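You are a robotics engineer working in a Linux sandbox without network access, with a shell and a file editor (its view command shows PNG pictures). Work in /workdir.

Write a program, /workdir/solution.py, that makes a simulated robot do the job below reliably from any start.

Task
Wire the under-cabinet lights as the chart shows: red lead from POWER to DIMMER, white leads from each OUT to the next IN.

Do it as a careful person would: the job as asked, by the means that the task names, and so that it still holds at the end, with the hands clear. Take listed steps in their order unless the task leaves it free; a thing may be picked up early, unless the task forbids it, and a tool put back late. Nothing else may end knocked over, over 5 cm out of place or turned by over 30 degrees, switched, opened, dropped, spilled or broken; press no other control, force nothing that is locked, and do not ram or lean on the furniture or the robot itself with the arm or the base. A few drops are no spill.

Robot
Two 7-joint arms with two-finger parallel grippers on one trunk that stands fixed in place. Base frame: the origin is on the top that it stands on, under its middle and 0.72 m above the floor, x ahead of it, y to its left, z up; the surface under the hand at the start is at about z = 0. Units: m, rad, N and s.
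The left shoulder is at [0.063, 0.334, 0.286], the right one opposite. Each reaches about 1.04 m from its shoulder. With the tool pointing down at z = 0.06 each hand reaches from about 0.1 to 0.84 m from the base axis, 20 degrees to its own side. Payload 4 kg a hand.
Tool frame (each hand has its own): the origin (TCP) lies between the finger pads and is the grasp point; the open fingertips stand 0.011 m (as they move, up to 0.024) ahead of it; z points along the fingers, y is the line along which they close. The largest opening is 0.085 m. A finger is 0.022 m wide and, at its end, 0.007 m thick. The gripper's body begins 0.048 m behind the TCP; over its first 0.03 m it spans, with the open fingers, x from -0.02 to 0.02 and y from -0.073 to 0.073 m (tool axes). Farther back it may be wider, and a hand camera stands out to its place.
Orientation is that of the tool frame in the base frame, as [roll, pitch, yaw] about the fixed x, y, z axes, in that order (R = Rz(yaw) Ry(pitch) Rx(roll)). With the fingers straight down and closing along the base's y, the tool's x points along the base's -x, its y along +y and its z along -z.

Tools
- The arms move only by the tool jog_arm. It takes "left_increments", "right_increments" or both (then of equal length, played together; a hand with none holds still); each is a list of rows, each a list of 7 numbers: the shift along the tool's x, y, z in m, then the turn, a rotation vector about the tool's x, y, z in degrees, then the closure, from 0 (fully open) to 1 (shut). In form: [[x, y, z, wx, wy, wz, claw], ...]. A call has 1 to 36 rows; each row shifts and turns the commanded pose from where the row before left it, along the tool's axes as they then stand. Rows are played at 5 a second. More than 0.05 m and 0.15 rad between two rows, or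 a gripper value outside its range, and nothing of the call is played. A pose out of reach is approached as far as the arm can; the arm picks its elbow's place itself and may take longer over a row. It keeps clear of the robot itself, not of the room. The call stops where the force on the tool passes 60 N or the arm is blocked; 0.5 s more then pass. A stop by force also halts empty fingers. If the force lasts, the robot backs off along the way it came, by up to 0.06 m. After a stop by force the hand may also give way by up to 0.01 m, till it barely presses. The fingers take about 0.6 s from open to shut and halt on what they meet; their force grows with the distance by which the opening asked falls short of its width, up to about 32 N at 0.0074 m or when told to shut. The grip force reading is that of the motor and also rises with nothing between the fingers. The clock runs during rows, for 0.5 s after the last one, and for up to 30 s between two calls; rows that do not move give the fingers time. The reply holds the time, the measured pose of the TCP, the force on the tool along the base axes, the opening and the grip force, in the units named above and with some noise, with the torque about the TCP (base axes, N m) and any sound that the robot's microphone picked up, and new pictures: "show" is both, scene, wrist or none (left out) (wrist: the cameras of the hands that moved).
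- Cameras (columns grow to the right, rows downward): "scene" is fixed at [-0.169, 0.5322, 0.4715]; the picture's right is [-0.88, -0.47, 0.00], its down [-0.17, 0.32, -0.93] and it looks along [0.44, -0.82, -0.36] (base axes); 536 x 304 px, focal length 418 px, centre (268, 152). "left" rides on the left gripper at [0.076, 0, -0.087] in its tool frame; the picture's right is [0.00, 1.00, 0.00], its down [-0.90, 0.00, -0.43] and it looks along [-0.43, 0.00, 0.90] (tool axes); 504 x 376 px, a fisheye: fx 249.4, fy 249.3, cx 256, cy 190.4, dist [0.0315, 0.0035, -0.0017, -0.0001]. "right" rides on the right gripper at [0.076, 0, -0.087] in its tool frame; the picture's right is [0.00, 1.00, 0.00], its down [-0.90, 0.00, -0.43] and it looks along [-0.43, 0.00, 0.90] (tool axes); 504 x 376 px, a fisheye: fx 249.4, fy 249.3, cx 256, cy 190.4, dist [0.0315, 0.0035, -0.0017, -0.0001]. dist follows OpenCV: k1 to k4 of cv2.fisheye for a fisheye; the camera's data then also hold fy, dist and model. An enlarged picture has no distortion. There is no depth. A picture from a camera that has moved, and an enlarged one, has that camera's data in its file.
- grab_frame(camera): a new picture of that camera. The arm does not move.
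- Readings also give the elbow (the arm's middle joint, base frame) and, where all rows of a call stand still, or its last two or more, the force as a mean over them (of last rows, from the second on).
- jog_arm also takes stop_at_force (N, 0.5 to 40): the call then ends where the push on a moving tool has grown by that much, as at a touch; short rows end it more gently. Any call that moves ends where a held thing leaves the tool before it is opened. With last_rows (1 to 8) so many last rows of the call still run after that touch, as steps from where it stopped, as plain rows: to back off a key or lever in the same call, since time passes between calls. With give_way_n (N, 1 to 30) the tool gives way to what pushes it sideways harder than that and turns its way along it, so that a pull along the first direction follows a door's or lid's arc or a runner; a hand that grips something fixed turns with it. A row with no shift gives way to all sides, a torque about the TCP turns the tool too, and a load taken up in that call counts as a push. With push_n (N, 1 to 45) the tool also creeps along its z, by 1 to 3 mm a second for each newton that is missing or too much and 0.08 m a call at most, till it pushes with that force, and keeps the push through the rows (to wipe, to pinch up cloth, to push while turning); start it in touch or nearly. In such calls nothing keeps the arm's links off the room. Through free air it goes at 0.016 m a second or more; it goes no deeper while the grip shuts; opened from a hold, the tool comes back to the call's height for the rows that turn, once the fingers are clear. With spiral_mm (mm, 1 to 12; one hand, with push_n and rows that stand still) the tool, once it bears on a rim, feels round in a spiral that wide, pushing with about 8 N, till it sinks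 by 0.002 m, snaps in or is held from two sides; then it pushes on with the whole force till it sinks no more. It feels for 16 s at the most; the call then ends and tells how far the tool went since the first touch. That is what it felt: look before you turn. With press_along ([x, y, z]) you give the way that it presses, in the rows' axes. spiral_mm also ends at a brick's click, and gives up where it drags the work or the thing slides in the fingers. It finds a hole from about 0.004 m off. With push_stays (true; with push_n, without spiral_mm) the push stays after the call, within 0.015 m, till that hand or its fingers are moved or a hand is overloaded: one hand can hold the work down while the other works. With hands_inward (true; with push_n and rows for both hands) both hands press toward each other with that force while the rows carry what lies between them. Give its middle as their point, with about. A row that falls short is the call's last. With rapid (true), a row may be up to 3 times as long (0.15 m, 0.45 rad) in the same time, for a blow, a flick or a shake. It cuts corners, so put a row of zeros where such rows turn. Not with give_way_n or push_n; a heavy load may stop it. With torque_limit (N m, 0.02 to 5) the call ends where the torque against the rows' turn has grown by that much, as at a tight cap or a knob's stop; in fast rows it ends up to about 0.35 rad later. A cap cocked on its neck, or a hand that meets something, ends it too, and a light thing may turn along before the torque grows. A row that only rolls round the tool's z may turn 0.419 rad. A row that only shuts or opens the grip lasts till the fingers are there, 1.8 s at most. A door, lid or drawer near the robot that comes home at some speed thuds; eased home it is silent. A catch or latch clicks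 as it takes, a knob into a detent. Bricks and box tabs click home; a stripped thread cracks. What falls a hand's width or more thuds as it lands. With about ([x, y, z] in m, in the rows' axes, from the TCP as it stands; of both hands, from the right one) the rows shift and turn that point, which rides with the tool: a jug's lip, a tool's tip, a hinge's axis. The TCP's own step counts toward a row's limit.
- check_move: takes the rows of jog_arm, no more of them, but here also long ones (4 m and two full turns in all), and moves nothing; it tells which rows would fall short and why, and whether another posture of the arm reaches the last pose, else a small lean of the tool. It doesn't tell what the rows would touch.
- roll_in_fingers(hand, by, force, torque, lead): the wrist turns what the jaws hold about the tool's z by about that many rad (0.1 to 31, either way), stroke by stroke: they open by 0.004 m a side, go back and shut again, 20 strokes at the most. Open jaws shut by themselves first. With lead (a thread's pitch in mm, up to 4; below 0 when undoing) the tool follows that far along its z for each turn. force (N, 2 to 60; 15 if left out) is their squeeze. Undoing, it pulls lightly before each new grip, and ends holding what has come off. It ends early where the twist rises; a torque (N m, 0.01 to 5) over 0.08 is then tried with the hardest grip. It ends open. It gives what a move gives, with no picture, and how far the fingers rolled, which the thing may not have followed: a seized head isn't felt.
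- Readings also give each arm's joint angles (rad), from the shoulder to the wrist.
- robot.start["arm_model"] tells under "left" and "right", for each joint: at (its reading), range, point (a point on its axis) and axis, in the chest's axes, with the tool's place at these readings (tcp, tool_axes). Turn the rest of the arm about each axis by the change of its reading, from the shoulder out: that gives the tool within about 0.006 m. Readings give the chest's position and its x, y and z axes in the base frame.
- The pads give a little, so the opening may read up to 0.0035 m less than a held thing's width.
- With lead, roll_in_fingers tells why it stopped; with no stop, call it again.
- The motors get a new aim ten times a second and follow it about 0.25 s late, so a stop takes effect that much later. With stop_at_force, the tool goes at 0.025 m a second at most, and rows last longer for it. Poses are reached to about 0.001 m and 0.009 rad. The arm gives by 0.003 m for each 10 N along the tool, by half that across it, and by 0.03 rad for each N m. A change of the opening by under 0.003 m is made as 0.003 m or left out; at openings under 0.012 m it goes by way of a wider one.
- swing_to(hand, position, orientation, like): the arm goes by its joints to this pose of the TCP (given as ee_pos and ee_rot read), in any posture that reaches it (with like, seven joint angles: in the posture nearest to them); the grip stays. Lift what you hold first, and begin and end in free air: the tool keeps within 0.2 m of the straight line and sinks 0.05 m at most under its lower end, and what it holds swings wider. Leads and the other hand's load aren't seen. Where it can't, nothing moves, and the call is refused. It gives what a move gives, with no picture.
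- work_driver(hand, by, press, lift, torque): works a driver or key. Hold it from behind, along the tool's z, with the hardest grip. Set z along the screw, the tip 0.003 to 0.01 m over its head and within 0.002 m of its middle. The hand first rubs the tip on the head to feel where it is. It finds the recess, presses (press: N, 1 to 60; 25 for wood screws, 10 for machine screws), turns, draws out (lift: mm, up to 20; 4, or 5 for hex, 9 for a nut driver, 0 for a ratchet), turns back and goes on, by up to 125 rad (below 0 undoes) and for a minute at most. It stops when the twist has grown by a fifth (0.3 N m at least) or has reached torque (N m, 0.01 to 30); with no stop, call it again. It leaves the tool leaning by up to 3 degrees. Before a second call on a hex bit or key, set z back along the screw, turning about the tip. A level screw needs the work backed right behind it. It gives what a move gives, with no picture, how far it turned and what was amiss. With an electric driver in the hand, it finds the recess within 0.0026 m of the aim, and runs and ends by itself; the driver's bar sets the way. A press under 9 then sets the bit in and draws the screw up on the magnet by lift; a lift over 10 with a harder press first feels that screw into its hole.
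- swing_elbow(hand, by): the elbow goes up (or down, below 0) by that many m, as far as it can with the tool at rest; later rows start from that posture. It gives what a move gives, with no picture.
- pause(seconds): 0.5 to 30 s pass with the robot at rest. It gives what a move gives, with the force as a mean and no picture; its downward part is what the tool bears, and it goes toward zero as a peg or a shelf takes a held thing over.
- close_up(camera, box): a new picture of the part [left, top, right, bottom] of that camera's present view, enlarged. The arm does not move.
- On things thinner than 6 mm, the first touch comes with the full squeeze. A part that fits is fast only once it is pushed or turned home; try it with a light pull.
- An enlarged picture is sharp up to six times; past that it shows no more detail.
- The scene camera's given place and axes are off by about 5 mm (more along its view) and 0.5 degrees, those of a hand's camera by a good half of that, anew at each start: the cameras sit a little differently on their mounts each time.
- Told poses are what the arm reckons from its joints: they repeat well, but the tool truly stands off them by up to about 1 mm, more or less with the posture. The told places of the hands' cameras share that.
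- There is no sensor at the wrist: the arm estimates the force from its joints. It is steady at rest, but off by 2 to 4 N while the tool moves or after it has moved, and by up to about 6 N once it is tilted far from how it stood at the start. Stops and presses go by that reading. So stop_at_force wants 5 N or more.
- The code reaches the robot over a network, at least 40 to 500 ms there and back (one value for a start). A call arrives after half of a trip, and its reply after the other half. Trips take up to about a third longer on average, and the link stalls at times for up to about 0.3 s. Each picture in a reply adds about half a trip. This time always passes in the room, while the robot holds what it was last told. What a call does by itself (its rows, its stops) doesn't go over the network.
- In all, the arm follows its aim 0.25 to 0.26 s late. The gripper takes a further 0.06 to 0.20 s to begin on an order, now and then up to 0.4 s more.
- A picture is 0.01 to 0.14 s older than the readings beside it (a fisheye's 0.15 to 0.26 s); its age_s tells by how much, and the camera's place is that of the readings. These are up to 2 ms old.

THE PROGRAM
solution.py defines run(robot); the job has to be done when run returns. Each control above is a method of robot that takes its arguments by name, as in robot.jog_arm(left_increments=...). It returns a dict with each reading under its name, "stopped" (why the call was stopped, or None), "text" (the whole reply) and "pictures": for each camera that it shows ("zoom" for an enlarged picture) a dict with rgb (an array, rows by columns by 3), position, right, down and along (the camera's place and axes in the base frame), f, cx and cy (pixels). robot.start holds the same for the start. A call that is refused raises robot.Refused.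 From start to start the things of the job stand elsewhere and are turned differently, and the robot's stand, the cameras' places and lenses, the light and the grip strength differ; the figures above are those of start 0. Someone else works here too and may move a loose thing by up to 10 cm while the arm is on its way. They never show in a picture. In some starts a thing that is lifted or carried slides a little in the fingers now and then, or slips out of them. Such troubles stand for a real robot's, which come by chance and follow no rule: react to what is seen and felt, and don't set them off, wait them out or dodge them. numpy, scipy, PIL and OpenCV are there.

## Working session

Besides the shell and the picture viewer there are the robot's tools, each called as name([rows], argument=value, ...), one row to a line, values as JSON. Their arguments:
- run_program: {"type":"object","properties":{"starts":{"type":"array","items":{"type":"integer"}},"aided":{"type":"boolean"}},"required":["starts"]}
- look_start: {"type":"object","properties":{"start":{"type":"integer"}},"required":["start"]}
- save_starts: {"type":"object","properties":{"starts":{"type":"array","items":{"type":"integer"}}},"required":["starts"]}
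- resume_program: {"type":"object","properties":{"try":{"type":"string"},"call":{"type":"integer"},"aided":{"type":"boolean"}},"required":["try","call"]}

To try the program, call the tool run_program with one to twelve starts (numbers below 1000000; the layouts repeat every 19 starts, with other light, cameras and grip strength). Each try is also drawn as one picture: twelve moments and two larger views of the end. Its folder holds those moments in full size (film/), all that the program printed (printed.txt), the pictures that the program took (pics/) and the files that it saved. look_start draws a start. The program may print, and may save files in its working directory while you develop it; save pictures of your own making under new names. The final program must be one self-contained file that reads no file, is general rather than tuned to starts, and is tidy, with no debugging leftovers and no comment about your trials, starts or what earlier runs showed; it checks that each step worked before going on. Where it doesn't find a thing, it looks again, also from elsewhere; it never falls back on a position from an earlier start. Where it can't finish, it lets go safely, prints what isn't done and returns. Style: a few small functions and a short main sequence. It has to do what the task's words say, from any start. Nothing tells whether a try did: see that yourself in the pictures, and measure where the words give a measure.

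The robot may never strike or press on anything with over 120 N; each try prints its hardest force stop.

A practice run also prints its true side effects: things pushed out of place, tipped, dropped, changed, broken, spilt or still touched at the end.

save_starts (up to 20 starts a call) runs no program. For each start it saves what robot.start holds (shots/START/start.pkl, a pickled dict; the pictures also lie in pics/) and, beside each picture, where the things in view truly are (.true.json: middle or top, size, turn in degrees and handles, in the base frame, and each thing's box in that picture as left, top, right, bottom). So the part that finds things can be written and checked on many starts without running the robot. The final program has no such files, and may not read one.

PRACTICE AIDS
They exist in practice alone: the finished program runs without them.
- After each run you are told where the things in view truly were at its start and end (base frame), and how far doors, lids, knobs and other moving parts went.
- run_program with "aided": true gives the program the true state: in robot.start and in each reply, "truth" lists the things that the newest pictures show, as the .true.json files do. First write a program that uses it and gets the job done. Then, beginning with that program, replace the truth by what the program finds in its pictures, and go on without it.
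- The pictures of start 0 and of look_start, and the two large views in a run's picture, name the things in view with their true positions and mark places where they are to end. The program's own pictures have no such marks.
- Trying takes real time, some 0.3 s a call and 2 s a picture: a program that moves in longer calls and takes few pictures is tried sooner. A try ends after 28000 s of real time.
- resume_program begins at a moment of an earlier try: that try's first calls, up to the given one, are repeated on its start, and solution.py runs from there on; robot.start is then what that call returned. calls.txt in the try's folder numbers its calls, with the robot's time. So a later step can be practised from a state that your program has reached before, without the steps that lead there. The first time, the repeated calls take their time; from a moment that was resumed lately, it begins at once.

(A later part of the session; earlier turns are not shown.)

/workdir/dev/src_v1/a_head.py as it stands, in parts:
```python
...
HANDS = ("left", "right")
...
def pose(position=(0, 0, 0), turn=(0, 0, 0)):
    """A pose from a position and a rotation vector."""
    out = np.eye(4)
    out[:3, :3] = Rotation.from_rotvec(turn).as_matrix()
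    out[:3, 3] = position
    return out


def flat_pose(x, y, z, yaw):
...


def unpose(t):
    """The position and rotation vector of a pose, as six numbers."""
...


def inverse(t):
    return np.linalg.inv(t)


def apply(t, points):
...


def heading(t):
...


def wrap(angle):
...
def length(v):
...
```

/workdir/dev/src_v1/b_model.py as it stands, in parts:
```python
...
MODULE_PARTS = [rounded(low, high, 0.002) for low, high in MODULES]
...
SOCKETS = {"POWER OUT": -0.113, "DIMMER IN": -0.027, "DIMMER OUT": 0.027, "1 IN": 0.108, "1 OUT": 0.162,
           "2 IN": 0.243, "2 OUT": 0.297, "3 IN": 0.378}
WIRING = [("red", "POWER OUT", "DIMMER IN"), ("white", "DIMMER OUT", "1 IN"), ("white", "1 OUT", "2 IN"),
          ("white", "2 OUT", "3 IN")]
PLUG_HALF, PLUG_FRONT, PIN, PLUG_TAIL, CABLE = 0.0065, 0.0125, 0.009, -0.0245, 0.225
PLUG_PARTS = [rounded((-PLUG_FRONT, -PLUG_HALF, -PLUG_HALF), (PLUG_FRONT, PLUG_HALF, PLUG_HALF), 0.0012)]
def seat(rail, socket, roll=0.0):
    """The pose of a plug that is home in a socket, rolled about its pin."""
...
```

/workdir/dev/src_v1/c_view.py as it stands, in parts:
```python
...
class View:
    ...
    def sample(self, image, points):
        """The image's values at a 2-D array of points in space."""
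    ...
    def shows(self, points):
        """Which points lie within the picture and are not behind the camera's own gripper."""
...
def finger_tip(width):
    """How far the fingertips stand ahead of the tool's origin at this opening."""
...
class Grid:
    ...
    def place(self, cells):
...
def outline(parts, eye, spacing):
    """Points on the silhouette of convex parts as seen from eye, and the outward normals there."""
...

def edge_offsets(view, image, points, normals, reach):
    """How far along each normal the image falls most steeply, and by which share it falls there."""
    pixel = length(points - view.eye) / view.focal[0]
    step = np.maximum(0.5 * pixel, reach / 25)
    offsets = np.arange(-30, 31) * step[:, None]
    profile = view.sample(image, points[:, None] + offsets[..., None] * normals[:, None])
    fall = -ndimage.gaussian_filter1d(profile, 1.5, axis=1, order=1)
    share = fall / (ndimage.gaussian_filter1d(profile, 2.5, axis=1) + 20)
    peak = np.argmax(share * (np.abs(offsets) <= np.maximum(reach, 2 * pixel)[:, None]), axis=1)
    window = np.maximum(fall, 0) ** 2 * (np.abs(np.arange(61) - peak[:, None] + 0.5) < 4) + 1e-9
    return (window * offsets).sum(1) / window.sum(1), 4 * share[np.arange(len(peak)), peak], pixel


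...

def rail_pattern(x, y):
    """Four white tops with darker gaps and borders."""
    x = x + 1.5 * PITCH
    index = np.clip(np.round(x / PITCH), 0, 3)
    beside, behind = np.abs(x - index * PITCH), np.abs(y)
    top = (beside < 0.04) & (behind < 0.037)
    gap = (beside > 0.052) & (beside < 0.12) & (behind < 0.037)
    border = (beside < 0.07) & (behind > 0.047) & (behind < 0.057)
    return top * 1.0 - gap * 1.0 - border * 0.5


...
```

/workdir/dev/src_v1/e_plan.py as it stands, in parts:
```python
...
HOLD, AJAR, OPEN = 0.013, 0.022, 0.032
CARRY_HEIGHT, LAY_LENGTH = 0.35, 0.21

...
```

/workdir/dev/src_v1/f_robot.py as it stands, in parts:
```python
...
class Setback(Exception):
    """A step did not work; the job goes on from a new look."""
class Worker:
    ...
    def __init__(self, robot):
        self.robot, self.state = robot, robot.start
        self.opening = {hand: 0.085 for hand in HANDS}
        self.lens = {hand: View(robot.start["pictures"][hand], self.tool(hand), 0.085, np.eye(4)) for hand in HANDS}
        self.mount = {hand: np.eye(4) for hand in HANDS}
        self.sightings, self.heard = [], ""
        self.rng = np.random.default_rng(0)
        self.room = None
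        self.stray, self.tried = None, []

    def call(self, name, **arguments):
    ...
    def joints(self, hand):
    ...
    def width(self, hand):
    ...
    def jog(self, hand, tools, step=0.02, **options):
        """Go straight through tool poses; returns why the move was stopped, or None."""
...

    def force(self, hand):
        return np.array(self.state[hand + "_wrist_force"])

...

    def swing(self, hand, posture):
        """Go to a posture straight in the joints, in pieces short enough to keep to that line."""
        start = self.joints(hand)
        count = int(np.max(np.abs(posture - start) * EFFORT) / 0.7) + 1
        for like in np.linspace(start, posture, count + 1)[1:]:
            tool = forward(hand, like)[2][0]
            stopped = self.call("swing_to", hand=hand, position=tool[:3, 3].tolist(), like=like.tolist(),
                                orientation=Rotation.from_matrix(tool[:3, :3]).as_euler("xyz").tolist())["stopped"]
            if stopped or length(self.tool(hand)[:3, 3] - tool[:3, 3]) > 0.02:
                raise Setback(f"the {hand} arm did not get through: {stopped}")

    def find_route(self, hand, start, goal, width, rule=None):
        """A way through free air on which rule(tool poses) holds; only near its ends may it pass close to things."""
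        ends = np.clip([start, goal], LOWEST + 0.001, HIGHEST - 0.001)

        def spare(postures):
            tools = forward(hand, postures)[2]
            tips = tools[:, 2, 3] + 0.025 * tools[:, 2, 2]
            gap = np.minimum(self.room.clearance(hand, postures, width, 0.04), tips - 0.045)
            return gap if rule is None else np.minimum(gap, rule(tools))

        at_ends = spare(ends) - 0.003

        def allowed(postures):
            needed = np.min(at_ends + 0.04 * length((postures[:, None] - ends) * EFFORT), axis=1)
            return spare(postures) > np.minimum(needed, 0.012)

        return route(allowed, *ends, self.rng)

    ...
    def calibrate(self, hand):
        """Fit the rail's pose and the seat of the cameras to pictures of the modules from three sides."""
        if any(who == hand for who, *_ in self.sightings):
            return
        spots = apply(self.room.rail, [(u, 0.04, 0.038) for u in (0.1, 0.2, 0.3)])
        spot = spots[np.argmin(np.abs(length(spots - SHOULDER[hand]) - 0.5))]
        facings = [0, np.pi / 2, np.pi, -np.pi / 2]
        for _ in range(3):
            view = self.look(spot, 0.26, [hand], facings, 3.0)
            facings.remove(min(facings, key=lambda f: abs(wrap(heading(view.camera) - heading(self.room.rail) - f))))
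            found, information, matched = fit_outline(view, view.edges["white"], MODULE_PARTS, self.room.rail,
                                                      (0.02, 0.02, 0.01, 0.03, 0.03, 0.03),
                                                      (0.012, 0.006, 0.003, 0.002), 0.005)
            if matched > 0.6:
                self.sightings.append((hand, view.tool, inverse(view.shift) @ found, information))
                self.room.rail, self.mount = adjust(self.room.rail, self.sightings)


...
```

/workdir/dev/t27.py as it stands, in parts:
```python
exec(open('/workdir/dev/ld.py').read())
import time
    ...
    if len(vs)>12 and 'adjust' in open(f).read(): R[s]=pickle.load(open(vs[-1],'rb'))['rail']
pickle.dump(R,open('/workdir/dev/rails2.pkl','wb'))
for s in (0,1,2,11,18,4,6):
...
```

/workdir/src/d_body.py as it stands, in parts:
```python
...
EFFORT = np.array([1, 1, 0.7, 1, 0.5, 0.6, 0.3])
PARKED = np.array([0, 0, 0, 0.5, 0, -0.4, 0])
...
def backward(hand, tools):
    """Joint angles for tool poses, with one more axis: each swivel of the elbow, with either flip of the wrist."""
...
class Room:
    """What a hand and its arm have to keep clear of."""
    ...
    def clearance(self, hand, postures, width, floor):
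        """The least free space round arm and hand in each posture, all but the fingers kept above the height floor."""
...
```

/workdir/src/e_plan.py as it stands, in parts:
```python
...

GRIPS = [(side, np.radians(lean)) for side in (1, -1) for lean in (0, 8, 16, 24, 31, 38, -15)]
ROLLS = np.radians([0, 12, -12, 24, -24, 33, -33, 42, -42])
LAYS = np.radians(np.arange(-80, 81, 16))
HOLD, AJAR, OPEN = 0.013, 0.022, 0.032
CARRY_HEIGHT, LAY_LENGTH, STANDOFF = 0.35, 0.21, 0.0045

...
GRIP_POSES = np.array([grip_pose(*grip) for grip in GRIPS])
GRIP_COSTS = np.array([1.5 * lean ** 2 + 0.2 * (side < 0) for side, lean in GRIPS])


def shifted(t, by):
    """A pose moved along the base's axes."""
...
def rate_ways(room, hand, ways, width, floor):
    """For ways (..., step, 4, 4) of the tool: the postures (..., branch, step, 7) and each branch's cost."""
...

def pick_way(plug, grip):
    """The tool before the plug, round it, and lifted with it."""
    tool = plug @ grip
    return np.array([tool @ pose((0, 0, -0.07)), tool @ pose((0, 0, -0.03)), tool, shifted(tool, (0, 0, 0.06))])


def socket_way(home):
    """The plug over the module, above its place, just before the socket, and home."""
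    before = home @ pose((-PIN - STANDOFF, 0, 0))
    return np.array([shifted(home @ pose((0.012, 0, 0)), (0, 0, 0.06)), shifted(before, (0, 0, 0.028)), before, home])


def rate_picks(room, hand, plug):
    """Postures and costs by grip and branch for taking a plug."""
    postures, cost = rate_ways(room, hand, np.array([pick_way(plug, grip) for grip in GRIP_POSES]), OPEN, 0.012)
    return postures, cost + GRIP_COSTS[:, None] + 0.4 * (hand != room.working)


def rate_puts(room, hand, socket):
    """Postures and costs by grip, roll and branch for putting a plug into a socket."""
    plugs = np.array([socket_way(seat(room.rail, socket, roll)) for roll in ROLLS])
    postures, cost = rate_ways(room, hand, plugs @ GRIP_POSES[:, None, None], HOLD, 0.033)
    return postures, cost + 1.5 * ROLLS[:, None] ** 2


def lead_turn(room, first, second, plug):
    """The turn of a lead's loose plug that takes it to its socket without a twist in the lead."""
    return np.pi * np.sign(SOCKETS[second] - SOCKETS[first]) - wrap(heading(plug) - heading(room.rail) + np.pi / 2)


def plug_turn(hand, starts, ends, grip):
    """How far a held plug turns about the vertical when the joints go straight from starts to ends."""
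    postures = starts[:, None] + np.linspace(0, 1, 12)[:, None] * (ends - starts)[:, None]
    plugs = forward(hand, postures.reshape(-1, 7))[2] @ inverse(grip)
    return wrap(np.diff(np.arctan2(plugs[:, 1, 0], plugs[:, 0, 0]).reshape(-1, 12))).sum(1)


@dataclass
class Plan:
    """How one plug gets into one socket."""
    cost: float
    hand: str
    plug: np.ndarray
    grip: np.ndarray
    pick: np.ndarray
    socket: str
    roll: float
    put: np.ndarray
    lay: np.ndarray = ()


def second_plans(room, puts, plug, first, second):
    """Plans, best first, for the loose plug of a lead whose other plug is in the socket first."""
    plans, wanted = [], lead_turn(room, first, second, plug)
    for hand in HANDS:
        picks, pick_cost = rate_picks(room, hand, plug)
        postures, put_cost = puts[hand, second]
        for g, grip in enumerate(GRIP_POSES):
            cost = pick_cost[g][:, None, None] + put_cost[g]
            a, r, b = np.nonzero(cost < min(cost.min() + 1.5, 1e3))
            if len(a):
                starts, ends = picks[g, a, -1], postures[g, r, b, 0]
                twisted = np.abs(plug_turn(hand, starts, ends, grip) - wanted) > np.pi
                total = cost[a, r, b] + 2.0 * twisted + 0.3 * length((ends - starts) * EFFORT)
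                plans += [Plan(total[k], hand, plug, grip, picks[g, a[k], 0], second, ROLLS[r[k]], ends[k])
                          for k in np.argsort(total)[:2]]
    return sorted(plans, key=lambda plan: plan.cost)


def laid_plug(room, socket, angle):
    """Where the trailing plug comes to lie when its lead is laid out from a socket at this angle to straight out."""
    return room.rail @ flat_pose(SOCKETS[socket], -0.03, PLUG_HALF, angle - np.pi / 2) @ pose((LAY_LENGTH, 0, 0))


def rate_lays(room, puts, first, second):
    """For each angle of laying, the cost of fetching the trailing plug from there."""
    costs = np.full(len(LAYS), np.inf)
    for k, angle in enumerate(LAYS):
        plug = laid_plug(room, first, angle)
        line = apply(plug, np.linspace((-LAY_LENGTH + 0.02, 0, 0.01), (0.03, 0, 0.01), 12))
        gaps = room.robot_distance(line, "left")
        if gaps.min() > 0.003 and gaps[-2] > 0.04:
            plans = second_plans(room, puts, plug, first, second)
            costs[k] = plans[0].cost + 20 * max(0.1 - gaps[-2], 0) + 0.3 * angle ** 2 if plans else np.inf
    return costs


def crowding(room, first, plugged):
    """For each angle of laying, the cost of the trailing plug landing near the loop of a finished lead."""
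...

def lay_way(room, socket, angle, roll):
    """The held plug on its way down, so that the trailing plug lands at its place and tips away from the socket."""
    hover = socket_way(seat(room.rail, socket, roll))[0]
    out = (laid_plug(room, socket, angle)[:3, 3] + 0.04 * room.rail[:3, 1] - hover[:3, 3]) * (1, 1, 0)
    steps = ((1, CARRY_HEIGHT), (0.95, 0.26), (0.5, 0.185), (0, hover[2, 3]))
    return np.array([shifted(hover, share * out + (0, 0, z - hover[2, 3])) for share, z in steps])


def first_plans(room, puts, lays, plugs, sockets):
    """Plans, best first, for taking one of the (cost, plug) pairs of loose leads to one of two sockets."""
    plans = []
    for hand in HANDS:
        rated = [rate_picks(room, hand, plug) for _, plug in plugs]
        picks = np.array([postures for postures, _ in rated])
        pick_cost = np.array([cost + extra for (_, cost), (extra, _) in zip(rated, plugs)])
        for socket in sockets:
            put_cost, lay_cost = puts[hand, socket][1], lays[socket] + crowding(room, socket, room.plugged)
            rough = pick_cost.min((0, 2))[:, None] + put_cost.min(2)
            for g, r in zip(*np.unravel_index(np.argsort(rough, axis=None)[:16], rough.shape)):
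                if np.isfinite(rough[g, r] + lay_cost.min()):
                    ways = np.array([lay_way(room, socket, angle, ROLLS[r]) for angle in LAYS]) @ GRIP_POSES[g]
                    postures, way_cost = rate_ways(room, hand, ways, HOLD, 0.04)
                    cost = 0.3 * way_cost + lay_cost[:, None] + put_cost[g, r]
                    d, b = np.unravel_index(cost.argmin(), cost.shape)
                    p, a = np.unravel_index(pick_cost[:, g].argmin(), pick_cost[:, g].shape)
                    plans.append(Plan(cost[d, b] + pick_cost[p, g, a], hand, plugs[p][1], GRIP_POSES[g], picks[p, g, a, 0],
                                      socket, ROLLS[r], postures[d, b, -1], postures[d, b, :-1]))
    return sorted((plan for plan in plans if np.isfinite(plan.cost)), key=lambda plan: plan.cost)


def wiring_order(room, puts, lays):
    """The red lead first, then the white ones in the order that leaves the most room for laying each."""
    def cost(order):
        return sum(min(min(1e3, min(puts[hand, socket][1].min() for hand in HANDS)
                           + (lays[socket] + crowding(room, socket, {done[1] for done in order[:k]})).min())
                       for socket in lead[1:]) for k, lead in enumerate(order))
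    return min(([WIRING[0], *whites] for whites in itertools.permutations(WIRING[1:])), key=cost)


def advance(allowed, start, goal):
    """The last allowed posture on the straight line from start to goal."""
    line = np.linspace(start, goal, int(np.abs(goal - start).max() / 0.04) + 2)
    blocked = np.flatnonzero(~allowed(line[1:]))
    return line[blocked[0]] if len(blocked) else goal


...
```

```bash
cd /workdir && cp -r src dev/src_v2 && python - <<'EOF'
import re
p='src/c_view.py';s=open(p).read()
a=s.index('def edge_offsets');b=s.index('def rail_pattern')
s=s[:a]+'''def edge_offsets(view, colour, parts, place, reach, spacing):
    """For each visible point of a thing's silhouette: how it moves with the thing's pose, how far out from it the
    picture falls most steeply, by which share it falls there, and the size of a pixel."""
    local, outward = outline(parts, apply(inverse(place), view.eye), spacing)
    points, normals = apply(place, local), outward @ place[:3, :3].T
    pixel = length(points - view.eye) / view.focal[0]
    offsets = np.arange(-30, 31) * np.maximum(0.5 * pixel, reach / 25)[:, None]
    profile = view.sample(view.edges[colour], points[:, None] + offsets[..., None] * normals[:, None])
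    fall = -ndimage.gaussian_filter1d(profile, 1.5, axis=1, order=1)
    share = fall / (ndimage.gaussian_filter1d(profile, 2.5, axis=1) + 20)
    peak = np.argmax(share * (np.abs(offsets) <= np.maximum(reach, 2 * pixel)[:, None]), axis=1)
    window = np.maximum(fall, 0) ** 2 * (np.abs(np.arange(61) - peak[:, None] + 0.5) < 4) + 1e-9
    return np.column_stack([outward, np.cross(local, outward), (window * offsets).sum(1) / window.sum(1),
                            4 * share[np.arange(len(peak)), peak], pixel])[view.shows(points)]


def fit_outline(views, colour, parts, guess, leeway, reaches, spacing):
    """Move a thing's pose until its silhouettes lie on the edges in the views.

    leeway holds the standard deviations of the guess along and about the thing's own axes.
    Returns the pose, its information matrix and the share of the visible silhouettes that was matched.
    """
    found, prior = guess, np.diag(1 / np.square(leeway))
    information, matched = np.zeros((6, 6)), 0.0
    for reach in reaches:
        edges = np.vstack([edge_offsets(view, colour, parts, found, reach, spacing) for view in views])
        if len(edges) < 8:
            return guess, np.zeros((6, 6)), 0.0
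        rows, offset, sharp, noise = edges[:, :6], edges[:, 6], edges[:, 7] > 0.12, 0.5 * edges[:, 8] + 1e-4
        moved, change = unpose(inverse(guess) @ found), np.zeros(6)
        for tolerance in reach * np.array([1, 0.5, 0.3, 0.2, 0.15]):
            miss = (offset - rows @ change) / np.maximum(tolerance, noise)
            weight = sharp / (1 + miss ** 2) ** 2 / noise ** 2 / 4
            information = rows.T * weight @ rows
            change = np.linalg.solve(information + prior, rows.T * weight @ offset - prior @ moved)
        found = found @ pose(change[:3], change[3:])
        matched = np.mean(sharp & (np.abs(offset - rows @ change) < 2 * noise))
    return found, information, matched


def fit_plug(views, colour, spot):
    """The pose of the plug seen near a spot, which its lead may hold tilted or off the bench; or None."""
    rise = (views[0].eye - spot[:3, 3]) / (views[0].eye[2] - spot[2, 3])
    reaches = (0.004, 0.002, 0.001, 0.001)
    flat = fit_outline(views, colour, PLUG_PARTS, spot, (0.005, 0.005, 0.0003, 0.01, 0.01, 0.2), reaches, 0.0012)
    free = max((fit_outline(views, colour, PLUG_PARTS, pose(height * rise) @ spot @ pose(turn=(0, pitch, 0)),
                            (0.005, 0.005, 0.005, 0.2, 0.3, 0.2), reaches, 0.0012)
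                for height, pitch in ((0, 0), (0.004, 0.4), (0.004, -0.3), (0.014, 0.4), (0.026, 0.4))),
               key=lambda fit: fit[2])
    if flat[2] > 0.45 and (flat[2] > free[2] or (abs(free[0][2, 0]) < 0.07 and free[0][2, 3] < PLUG_HALF + 0.0025)):
        return flat_pose(*flat[0][:2, 3], PLUG_HALF, heading(flat[0]))
    if free[2] > 0.45:
        return flat_pose(*free[0][:3, 3], heading(free[0])) @ pose(turn=(0, -np.arcsin(free[0][2, 0]), 0))
    return None


'''+s[b:]
open(p,'w').write(s)

p='src/e_plan.py';s=open(p).read()
s=s.replace('''ROLLS = np.radians([0, 12, -12, 24, -24, 33, -33, 42, -42])
''','''APPROACHES = [(np.radians(roll), gap) for gap in (0.0045, 0.0012) for roll in (0, 12, -12, 24, -24, 33, -33, 42, -42)]
''').replace("CARRY_HEIGHT, LAY_LENGTH, STANDOFF = 0.35, 0.21, 0.0045","CARRY_HEIGHT, LAY_LENGTH = 0.35, 0.21")
s=s.replace('''GRIP_COSTS = np.array([1.5 * lean ** 2 + 0.2 * (side < 0) for side, lean in GRIPS])
''','''GRIP_COSTS = np.array([1.5 * lean ** 2 + 0.2 * (side < 0) for side, lean in GRIPS])
APPROACH_COSTS = np.array([1.5 * roll ** 2 + 1.5 * (gap < 0.003) for roll, gap in APPROACHES])
''')
a=s.index('def pick_way');b=s.index('def plug_turn')
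s=s[:a]+'''def pick_way(plug, grip):
    """The tool before the plug, nearer, round it, and lifted with it toward its lead."""
    tool = plug @ grip
    lifted = shifted(tool, (0, 0, 0.06) - 0.025 * plug[:3, 0])
    return np.array([tool @ pose((0, 0, -0.07)), tool @ pose((0, 0, -0.03)), tool, lifted])


def socket_ways(rail, socket):
    """For each approach, the plug over the module, above its place, with a gap before the socket, and home."""
    ways = []
    for roll, gap in APPROACHES:
        home = seat(rail, socket, roll)
        before = home @ pose((-PIN - gap, 0, 0))
        ways.append([shifted(home @ pose((0.012, 0, 0)), (0, 0, 0.06)), shifted(before, (0, 0, 0.02)), before, home])
    return np.array(ways)


def rate_picks(room, hand, plug):
    """Postures and costs by grip and branch for taking a plug."""
    postures, cost = rate_ways(room, hand, np.array([pick_way(plug, grip) for grip in GRIP_POSES]), OPEN, 0.012)
    return postures, cost + GRIP_COSTS[:, None] + 0.4 * (hand != room.working)


def rate_puts(room, hand, socket):
    """Postures and costs by grip, approach and branch for putting a plug into a socket."""
    postures, cost = rate_ways(room, hand, socket_ways(room.rail, socket) @ GRIP_POSES[:, None, None], HOLD, 0.033)
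    return postures, cost + APPROACH_COSTS[:, None]


def lead_turn(room, first, second, plug):
    """The turn of a lead's loose plug that takes it to its socket without a twist in the lead."""
    sense = np.sign(SOCKETS[second] - SOCKETS[first])
    return sense * (np.pi - 1.2) - wrap(heading(plug) - heading(room.rail) + np.pi / 2 - sense * 1.2)


'''+s[b:]
a=s.index('@dataclass');b=s.index('def laid_plug')
s=s[:a]+'''@dataclass
class Plan:
    """How one plug gets into one socket; grip and approach are indices, pick, put and lay hold postures."""
    cost: float
    hand: str
    plug: np.ndarray
    grip: int
    pick: np.ndarray
    socket: str
    approach: int
    put: np.ndarray
    lay: np.ndarray = ()


def second_plans(room, puts, plugs, first, second):
    """Plans for one of the (cost, plug) pairs that may be the loose end of the lead in the socket first."""
    plans = []
    for hand, (extra, plug) in itertools.product(HANDS, plugs):
        picks, pick_cost = rate_picks(room, hand, plug)
        postures, put_cost = puts[hand, second]
        for g, grip in enumerate(GRIP_POSES):
            cost = pick_cost[g][:, None, None] + put_cost[g]
            a, r, b = np.nonzero(cost < min(cost.min() + 1.5, 1e3))
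            if len(a):
                starts, ends = picks[g, a, -1], postures[g, r, b, 0]
                twisted = np.abs(plug_turn(hand, starts, ends, grip) - lead_turn(room, first, second, plug)) > np.pi
                total = extra + cost[a, r, b] + 4.0 * twisted + 0.3 * length((ends - starts) * EFFORT)
                k = total.argmin()
                plans.append(Plan(total[k], hand, plug, g, picks[g, a[k]], second, r[k], ends[k]))
    return plans


'''+s[b:]
s=s.replace('''            plans = second_plans(room, puts, plug, first, second)
            costs[k] = plans[0].cost + 20 * max(0.1 - gaps[-2], 0) + 0.3 * angle ** 2 if plans else np.inf
''','''            best = min((plan.cost for plan in second_plans(room, puts, [(0, plug)], first, second)), default=np.inf)
            costs[k] = best + 20 * max(0.1 - gaps[-2], 0) + 0.3 * angle ** 2
''')
s=s.replace('''def lay_way(room, socket, angle, roll):
    """The held plug on its way down, so that the trailing plug lands at its place and tips away from the socket."""
    hover = socket_way(seat(room.rail, socket, roll))[0]
''','''def lay_way(room, socket, angle, hover):
    """The held plug on its way down, so that the trailing plug lands at its place and tips away from the socket."""
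''')
a=s.index('def first_plans');b=s.index('def wiring_order')
s=s[:a]+'''def first_plans(room, puts, lays, plugs, sockets):
    """Plans for taking one of the (cost, plug) pairs of loose leads to one of two sockets."""
    plans = []
    for hand in HANDS:
        rated = [rate_picks(room, hand, plug) for _, plug in plugs]
        picks = np.array([postures for postures, _ in rated])
        pick_cost = np.array([cost + extra for (_, cost), (extra, _) in zip(rated, plugs)])
        for socket in sockets:
            put_cost, lay_cost = puts[hand, socket][1], lays[socket] + crowding(room, socket, room.plugged)
            rough, hovers = pick_cost.min((0, 2))[:, None] + put_cost.min(2), socket_ways(room.rail, socket)[:, 0]
            for g, r in zip(*np.unravel_index(np.argsort(rough, axis=None)[:16], rough.shape)):
                if np.isfinite(rough[g, r] + lay_cost.min()):
                    ways = np.array([lay_way(room, socket, angle, hovers[r]) for angle in LAYS]) @ GRIP_POSES[g]
                    postures, way_cost = rate_ways(room, hand, ways, HOLD, 0.04)
                    cost = 0.3 * way_cost + lay_cost[:, None] + put_cost[g, r]
                    d, b = np.unravel_index(cost.argmin(), cost.shape)
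                    p, a = np.unravel_index(pick_cost[:, g].argmin(), pick_cost[:, g].shape)
                    plans.append(Plan(cost[d, b] + pick_cost[p, g, a], hand, plugs[p][1], g, picks[p, g, a],
                                      socket, r, postures[d, b, -1], postures[d, b, :-1]))
    return [plan for plan in plans if np.isfinite(plan.cost)]


'''+s[b:]
open(p,'w').write(s)
EOF
cat > dev/t28.py <<'EOF'
exec(open('/workdir/dev/ld.py').read())
# what limits the tight sockets: scan lean, roll, setback, gap
R=pickle.load(open('/workdir/dev/rails2.pkl','rb'))
def gp(side,lean,clear,up):
    setback = 0.011 / np.cos(lean) + 0.012 * np.tan(lean) + clear - PLUG_FRONT
    height = 0.0012 - PLUG_HALF + 0.011 * abs(np.sin(lean))+up
    tips = pose((height * np.tan(lean) - setback, 0, height), (0, lean, 0))
    return tips @ np.diag([side, -side, -1.0, 1]) @ pose((0, 0, -finger_tip(HOLD)))
for s,so in ((0,'2 IN'),(2,'2 IN'),(1,'2 IN'),(11,'2 OUT'),(6,'2 IN'),(6,'2 OUT')):
    room=Room(R[s],{h:PARKED for h in HANDS});room.chart=R[s]@pose((0.1,0.3,0))
    for gap,clear in ((0.0045,0.003),(0.0012,0.003),(0.0012,0.0015)):
      out=[]
      for h in HANDS:
        ways=[];lab=[]
        for side in (1,-1):
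          for lean in range(0,45,4):
            for roll in range(-60,61,6):
                home=seat(room.rail,so,np.radians(roll));before=home@pose((-PIN-gap,0,0))
                ways.append(np.array([shifted(before,(0,0,0.02)),before])@gp(side,np.radians(lean),clear,0));lab.append((side,lean,roll))
        P=backward(h,np.array(ways)).swapaxes(-2,-3)
        g=room.clearance(h,P,HOLD,0.02)
        m=g.min(-1).max(-1);k=np.argsort(-m)[:3]
        out+= [(round(1000*m[i],1),h[0],lab[i],(1000*g[i,g[i].min(-1).argmax()]).round(1).tolist()) for i in k]
      print(s,so,gap,clear,*sorted(out,reverse=True)[:3])
EOF
python dev/t28.py
```

```text
0 2 IN 0.0045 0.003 (np.float64(-1.8), 'r', (1, 4, 48), [-1.8, -0.5]) (np.float64(-1.8), 'r', (-1, 4, 48), [-1.8, -0.5]) (np.float64(-2.7), 'r', (1, 0, -48), [-2.7, 0.2])
0 2 IN 0.0012 0.003 (np.float64(1.3), 'r', (1, 4, 48), [1.4, 1.3]) (np.float64(1.3), 'r', (-1, 4, 48), [1.4, 1.3]) (np.float64(0.6), 'r', (1, 0, -48), [0.6, 3.3])
0 2 IN 0.0012 0.0015 (np.float64(2.1), 'r', (1, 0, -48), [2.1, 2.8]) (np.float64(2.1), 'r', (-1, 0, -48), [2.1, 2.8]) (np.float64(2.1), 'l', (1, 0, -48), [2.1, 2.8])
2 2 IN 0.0045 0.003 (np.float64(0.6), 'r', (1, 0, 48), [0.6, 3.3]) (np.float64(0.6), 'r', (-1, 0, 48), [0.6, 3.3]) (np.float64(0.4), 'r', (-1, 0, 42), [0.4, 3.3])
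2 2 IN 0.0012 0.003 (np.float64(3.7), 'r', (1, 0, 48), [3.7, 4.6]) (np.float64(3.7), 'r', (-1, 0, 48), [3.7, 4.6]) (np.float64(3.5), 'r', (1, 0, 42), [3.5, 6.3])
2 2 IN 0.0012 0.0015 (np.float64(4.9), 'r', (1, 0, 42), [4.9, 6.2]) (np.float64(4.9), 'r', (-1, 0, 42), [4.9, 6.2]) (np.float64(3.6), 'r', (-1, 8, 36), [3.6, 6.1])
1 2 IN 0.0045 0.003 (np.float64(7.6), 'l', (1, 0, -42), [7.6, 8.2]) (np.float64(6.6), 'l', (1, 4, -42), [6.6, 7.3]) (np.float64(6.6), 'l', (-1, 4, -42), [6.6, 7.3])
1 2 IN 0.0012 0.003 (np.float64(8.4), 'l', (1, 12, -30), [8.4, 10.7]) (np.float64(7.8), 'l', (1, 4, -36), [7.8, 7.8]) (np.float64(7.7), 'l', (1, 16, -24), [7.7, 10.0])
1 2 IN 0.0012 0.0015 (np.float64(9.9), 'l', (1, 12, -30), [9.9, 10.4]) (np.float64(9.2), 'l', (1, 16, -24), [9.2, 9.6]) (np.float64(9.2), 'l', (1, 16, -30), [9.2, 9.6])
11 2 OUT 0.0045 0.003 (np.float64(2.4), 'r', (1, 4, 48), [2.4, 2.6]) (np.float64(2.4), 'r', (-1, 4, 48), [2.4, 2.6]) (np.float64(1.7), 'r', (1, 0, -48), [1.7, 4.3])
11 2 OUT 0.0012 0.003 (np.float64(5.0), 'l', (1, 0, -42), [5.0, 7.1]) (np.float64(5.0), 'l', (-1, 0, -42), [5.0, 7.1]) (np.float64(4.9), 'l', (1, 0, -36), [4.9, 5.8])
11 2 OUT 0.0012 0.0015 (np.float64(6.4), 'l', (1, 0, -36), [6.4, 6.4]) (np.float64(6.2), 'l', (1, 0, -42), [6.5, 6.2]) (np.float64(6.2), 'l', (-1, 0, -42), [6.5, 6.2])
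6 2 IN 0.0045 0.003 (np.float64(-14.8), 'r', (1, 12, -60), [-14.8, -14.1]) (np.float64(-14.8), 'r', (-1, 12, -60), [-14.8, -14.1]) (np.float64(-14.8), 'l', (1, 12, -60), [-14.8, -14.1])
6 2 IN 0.0012 0.003 (np.float64(-13.4), 'r', (1, 12, -54), [-13.4, -13.2]) (np.float64(-13.4), 'r', (-1, 12, -54), [-13.4, -13.2]) (np.float64(-13.4), 'l', (1, 12, -54), [-13.4, -13.2])
6 2 IN 0.0012 0.0015 (np.float64(-12.5), 'r', (1, 8, -54), [-12.5, -10.0]) (np.float64(-12.5), 'r', (-1, 8, -54), [-12.5, -10.0]) (np.float64(-12.5), 'l', (1, 8, -54), [-12.5, -10.0])
6 2 OUT 0.0045 0.003 (np.float64(-25.7), 'r', (1, 4, -60), [-25.7, -25.7]) (np.float64(-25.7), 'r', (-1, 4, -60), [-25.7, -25.7]) (np.float64(-25.7), 'l', (1, 4, -60), [-25.7, -25.7])
6 2 OUT 0.0012 0.003 (np.float64(-22.5), 'r', (1, 4, -60), [-22.5, -22.5]) (np.float64(-22.5), 'r', (-1, 4, -60), [-22.5, -22.5]) (np.float64(-22.5), 'l', (1, 4, -60), [-22.5, -22.5])
6 2 OUT 0.0012 0.0015 (np.float64(-21.2), 'r', (1, 4, -60), [-21.2, -21.0]) (np.float64(-21.2), 'r', (-1, 4, -60), [-21.2, -21.0]) (np.float64(-21.2), 'l', (1, 4, -60), [-21.2, -21.0])
```

```bash
cd /workdir && python - <<'EOF'
p='src/e_plan.py';s=open(p).read()
s=s.replace("for lean in (0, 8, 16, 24, 31, 38, -15)]","for lean in (0, 5, 12, 20, 28, 38, -15)]")
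s=s.replace('''APPROACHES = [(np.radians(roll), gap) for gap in (0.0045, 0.0012) for roll in (0, 12, -12, 24, -24, 33, -33, 42, -42)]
''','''APPROACHES = [(np.radians(roll), gap) for gap in (0.0045, 0.0012) for roll in (0, 15, -15, 28, -28, 40, -40, 48, -48)]
''')
s=s.replace('''    """Postures and costs by grip, approach and branch for putting a plug into a socket."""
    postures, cost = rate_ways(room, hand, socket_ways(room.rail, socket) @ GRIP_POSES[:, None, None], HOLD, 0.033)
    return postures, cost + APPROACH_COSTS[:, None]
''','''    """Postures and costs by grip, approach and branch for putting a plug into a socket.

    The hand stays above the plugs in the other sockets, unless there is no such way.
    """
    ways = socket_ways(room.rail, socket) @ GRIP_POSES[:, None, None]
    postures, cost = rate_ways(room, hand, ways, HOLD, 0.033)
    if np.isinf(cost.min()):
        cost = rate_ways(room, hand, ways, HOLD, 0.021)[1] + 4
    return postures, cost + APPROACH_COSTS[:, None]
''')
s=s.replace("costs[k] = best + 20 * max","costs[k] = 1.3 * best + 20 * max")
a=s.index('def wiring_order');b=s.index('def advance')
s=s[:a]+'''def wiring_order(room, puts, lays):
    """The red lead first, then the white ones: the awkward ones early, and with the most room for laying each."""
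    def cost(order):
        return sum(min(min(1e3, min(puts[hand, socket][1].min() for hand in HANDS)
                           + (lays[socket] + crowding(room, socket, {done[1] for done in order[:k]})).min())
                       for socket in lead[1:]) * (1 + 0.2 * k) for k, lead in enumerate(order))
    return min(([WIRING[0], *whites] for whites in itertools.permutations(WIRING[1:])), key=cost)


'''+s[b:]
open(p,'w').write(s)

p='src/f_robot.py';s=open(p).read()
s=s.replace('''    def force(self, hand):''','''    def reach(self, hand, tools):
        """Go straight through tool poses in free air."""
        stopped = self.jog(hand, tools)
        if stopped or length(self.tool(hand)[:3, 3] - tools[-1][:3, 3]) > 0.005:
            raise Setback(f"the {hand} hand did not get to its place: {stopped}")

    def spare(self, hand, tools, floor=0.012):
        """The free space round the arm at each of these tool poses, in the postures nearest to the present one."""
        postures = backward(hand, tools)
        nearest = length((postures - self.joints(hand)) * EFFORT).argmin(-1)
        postures = np.take_along_axis(postures, nearest[..., None, None], -2)[..., 0, :]
        return self.room.clearance(hand, postures, self.width(hand), floor)

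    def force(self, hand):''')
s=s.replace('''    def swing(self, hand, posture):''','''    def holds(self, hand):
        return self.opening[hand] == 0 and self.width(hand) > 0.002

    def swing(self, hand, posture):''')
s=s.replace("fit_outline(view, view.edges[\"white\"], MODULE_PARTS, self.room.rail,","fit_outline([view], \"white\", MODULE_PARTS, self.room.rail,")
s=s.replace('''        def spare(postures):
            tools = forward''','''        def margin(postures):
            tools = forward''').replace("at_ends = spare(ends)","at_ends = margin(ends)").replace("return spare(postures) >","return margin(postures) >")
s=s.replace("        self.stray, self.tried = None, []\n","        self.stray, self.tried, self.missed = None, [], []\n")
open(p,'w').write(s)
EOF
cat > dev/t27.py <<'EOF'
exec(open('/workdir/dev/ld.py').read())
import time
R=pickle.load(open('/workdir/dev/rails2.pkl','rb'))
for s in map(int,sys.argv[1:]):
    room=Room(R[s],{h:PARKED for h in HANDS});room.chart=R[s]@pose((0.1,0.3,0));t=time.time()
    puts={(h,so):rate_puts(room,h,so) for h in HANDS for so in SOCKETS};t1=time.time()
    lays = {a: rate_lays(room, puts, a, b) for _, *pair in WIRING for a, b in (pair, pair[::-1])}
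    print('layout',s,round(t1-t,1),round(time.time()-t1,1),[l[1] for l in wiring_order(room,puts,lays)])
    for so in SOCKETS:
        out=[]
        for h in HANDS:
            P,c=puts[h,so];c=c+GRIP_COSTS[:,None,None];g,r,b=np.unravel_index(c.argmin(),c.shape)
            gap=room.clearance(h,P[g,r,b],HOLD,0.021).min()
            out.append(f"{h[0]} {c.min():.1f} s{GRIPS[g][0]} l{np.degrees(GRIPS[g][1]):.0f} r{np.degrees(APPROACHES[r][0]):.0f} so{APPROACHES[r][1]} g{gap*1000:.1f} n{np.isfinite(c).any(2).sum()}" if np.isfinite(c.min()) else h[0]+' -')
        if min(puts[h,so][1].min() for h in HANDS)>1.2 or lays[so].min()>3: print('   ',so,' | '.join(out),'lay',round(lays[so].min(),1),round(np.degrees(LAYS[lays[so].argmin()])))
EOF
python dev/t27.py 0 2 1 11 18 4
```

```text
layout 0 4.6 2.2 ['POWER OUT', '1 OUT', '2 OUT', 'DIMMER OUT']
    1 OUT l 0.4 s1 l12 r0 so0.0045 g3.2 n76 | r 0.8 s1 l5 r-28 so0.0045 g2.1 n40 lay 5.1 -16
    2 IN l 2.7 s1 l0 r-40 so0.0012 g0.0 n2 | r - lay 2.4 -64
    3 IN l 1.0 s1 l20 r-28 so0.0045 g1.4 n10 | r 0.7 s1 l0 r28 so0.0045 g3.0 n56 lay 3.4 48
layout 2 4.5 2.4 ['POWER OUT', '1 OUT', '2 OUT', 'DIMMER OUT']
    1 OUT l 0.5 s1 l5 r-15 so0.0045 g2.2 n53 | r 1.0 s1 l38 r0 so0.0045 g2.1 n26 lay inf -80
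    2 IN l - | r 2.8 s1 l5 r40 so0.0012 g0.9 n4 lay 3.0 -80
layout 1 4.5 2.6 ['POWER OUT', '1 OUT', '2 OUT', 'DIMMER OUT']
    3 IN l 0.8 s1 l12 r-28 so0.0045 g1.9 n12 | r 0.6 s1 l12 r15 so0.0045 g1.6 n58 lay 3.2 32
layout 11 4.6 2.3 ['POWER OUT', '2 OUT', '1 OUT', 'DIMMER OUT']
    3 IN l 0.8 s1 l20 r-15 so0.0045 g1.1 n10 | r 0.9 s1 l12 r28 so0.0045 g1.1 n34 lay 5.4 -80
layout 18 4.7 2.5 ['POWER OUT', '2 OUT', '1 OUT', 'DIMMER OUT']
    3 IN l 0.8 s1 l12 r-28 so0.0045 g1.9 n20 | r 0.7 s1 l12 r15 so0.0045 g1.6 n56 lay 3.5 48
layout 4 5.9 4.3 ['POWER OUT', '2 OUT', 'DIMMER OUT', '1 OUT']
```

```bash
cd /workdir && grep -h "   press [0-9]" runs/026_start1[457]/log.txt runs/020_start[7]/log.txt | cut -c1-150 | sed 's/end.*//' | head -34
```

```text
   press 62 -6.2:5 -4.7:8 -2.5:11 0.3:10* 0.3:12* 0.1:-1* 
   press 89 -7.0:10 -6.3:13 -5.8:17 -1.9:17* -1.9:19* -1.9:4* 
   press 122 -6.7:8 -6.1:11 -5.2:14 -4.7:18 -0.8:17* -0.8:18* -0.8:-0* 
   press 151 -7.0:7 -6.0:9 -5.7:12 -4.9:16 -4.3:19 -0.3:19* -0.3:20* -0.3:1* 
   press 214 -7.3:7 -5.9:11 -5.5:14 -4.6:17 -0.8:16* -0.7:18* -0.7:2* 
   press 250 -7.8:7 -7.8:11 -7.8:14 -7.7:17 -7.3:21 -6.4:23 -5.4:25 -0.2:22* -0.1:24* 0.1:-0* 
   press 284 -7.3:5 -6.7:8 -5.5:11 -5.0:13 -4.6:15 -4.2:18 -0.4:19* -0.3:21* -0.3:2* 
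   press 317 -8.0:6 -7.3:8 -6.5:10 -6.3:12 -5.7:14 -5.4:16 -4.7:18 -0.8:19* -0.8:21* -0.7:-1* 
   press 63 -7.2:9 -6.5:12 -5.8:15 -5.1:19 -0.6:18* -0.6:20* -0.6:2* 
   press 91 -6.8:9 -5.9:11 -5.1:15 -4.3:17 -0.4:18* -0.4:21* -0.3:2* 
   press 124 -7.3:9 -6.2:12 -5.3:16 -0.7:15* -0.7:17* -0.7:-0* 
   press 153 -6.6:8 -5.6:11 -5.0:15 -4.3:18 -3.7:22 0.3:22* 0.3:25* 0.3:3* 
   press 185 -6.9:7 -5.8:9 -4.7:12 -3.8:17 -0.3:15* -0.3:18* -0.2:0* 
   press 211 -5.1:6 -4.2:9 -1.5:9* -0.0:10* -0.0:3* 
   press 243 -5.8:5 -4.2:8 -3.5:10 -0.2:10* 0.9:12* 0.9:1* 
   press 286 -6.2:5 -5.1:8 -4.6:10 -4.0:14 -3.3:16 0.7:16* 0.8:17* 0.8:2* 
   press 62 -7.5:5 -6.9:7 -6.1:10 -5.4:13 -1.8:12* -1.3:14* -1.3:1* 
   press 96 -8.6:5 -7.8:6 -6.9:9 -6.4:11 -2.2:12* -2.0:12* -2.0:-0* 
   press 128 -6.1:7 -5.0:11 -1.5:11* -0.6:13* -0.6:2* 
   press 155 -6.6:8 -5.8:11 -3.8:12 -1.2:13* -1.2:15* -1.2:1* 
   press 187 -6.2:4 -4.2:7 -3.6:10 0.5:8* 0.5:11* 0.5:-1* 
   press 217 -8.0:5 -7.2:9 -6.5:11 -5.9:14 -5.2:17 -1.2:16* -1.3:19* -1.3:-2* 
   press 267 -7.8:8 -6.7:10 -6.3:13 -5.5:16 -4.9:20 -1.0:18* -1.0:21* -0.9:2* 
   press 313 -7.5:8 -6.2:11 -5.8:15 -5.2:19 -4.9:24 -0.8:24* -0.9:26* -0.7:0* 
   press 57 -9.2:17 -7.1:-4 
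   press 62 -1.1:23* -1.1:26* -1.2:9* 
   press 88 -6.0:9 -4.2:11 -1.4:11* -0.9:14* -0.9:3* 
   press 122 -6.4:8 -5.3:11 -1.6:10* -1.2:12* -1.2:2* 
   press 151 -6.0:7 -4.9:10 -1.3:10* -0.7:10* -0.7:3* 
   press 198 -7.5:8 -6.5:11 -6.0:15 -5.5:18 -4.8:21 -0.5:19* -0.5:21* -0.6:-0* 
   press 230 -7.4:8 -6.6:11 -5.6:14 -5.1:17 -0.9:17* -0.9:19* -0.9:2* 
   press 264 -6.9:7 -5.9:11 -5.3:14 -4.4:18 -0.2:19* -0.2:19* -0.3:2* 
   press 291 -6.6:9 -6.0:11 -4.7:15 -0.7:14* -0.8:15* -0.7:1* 
```

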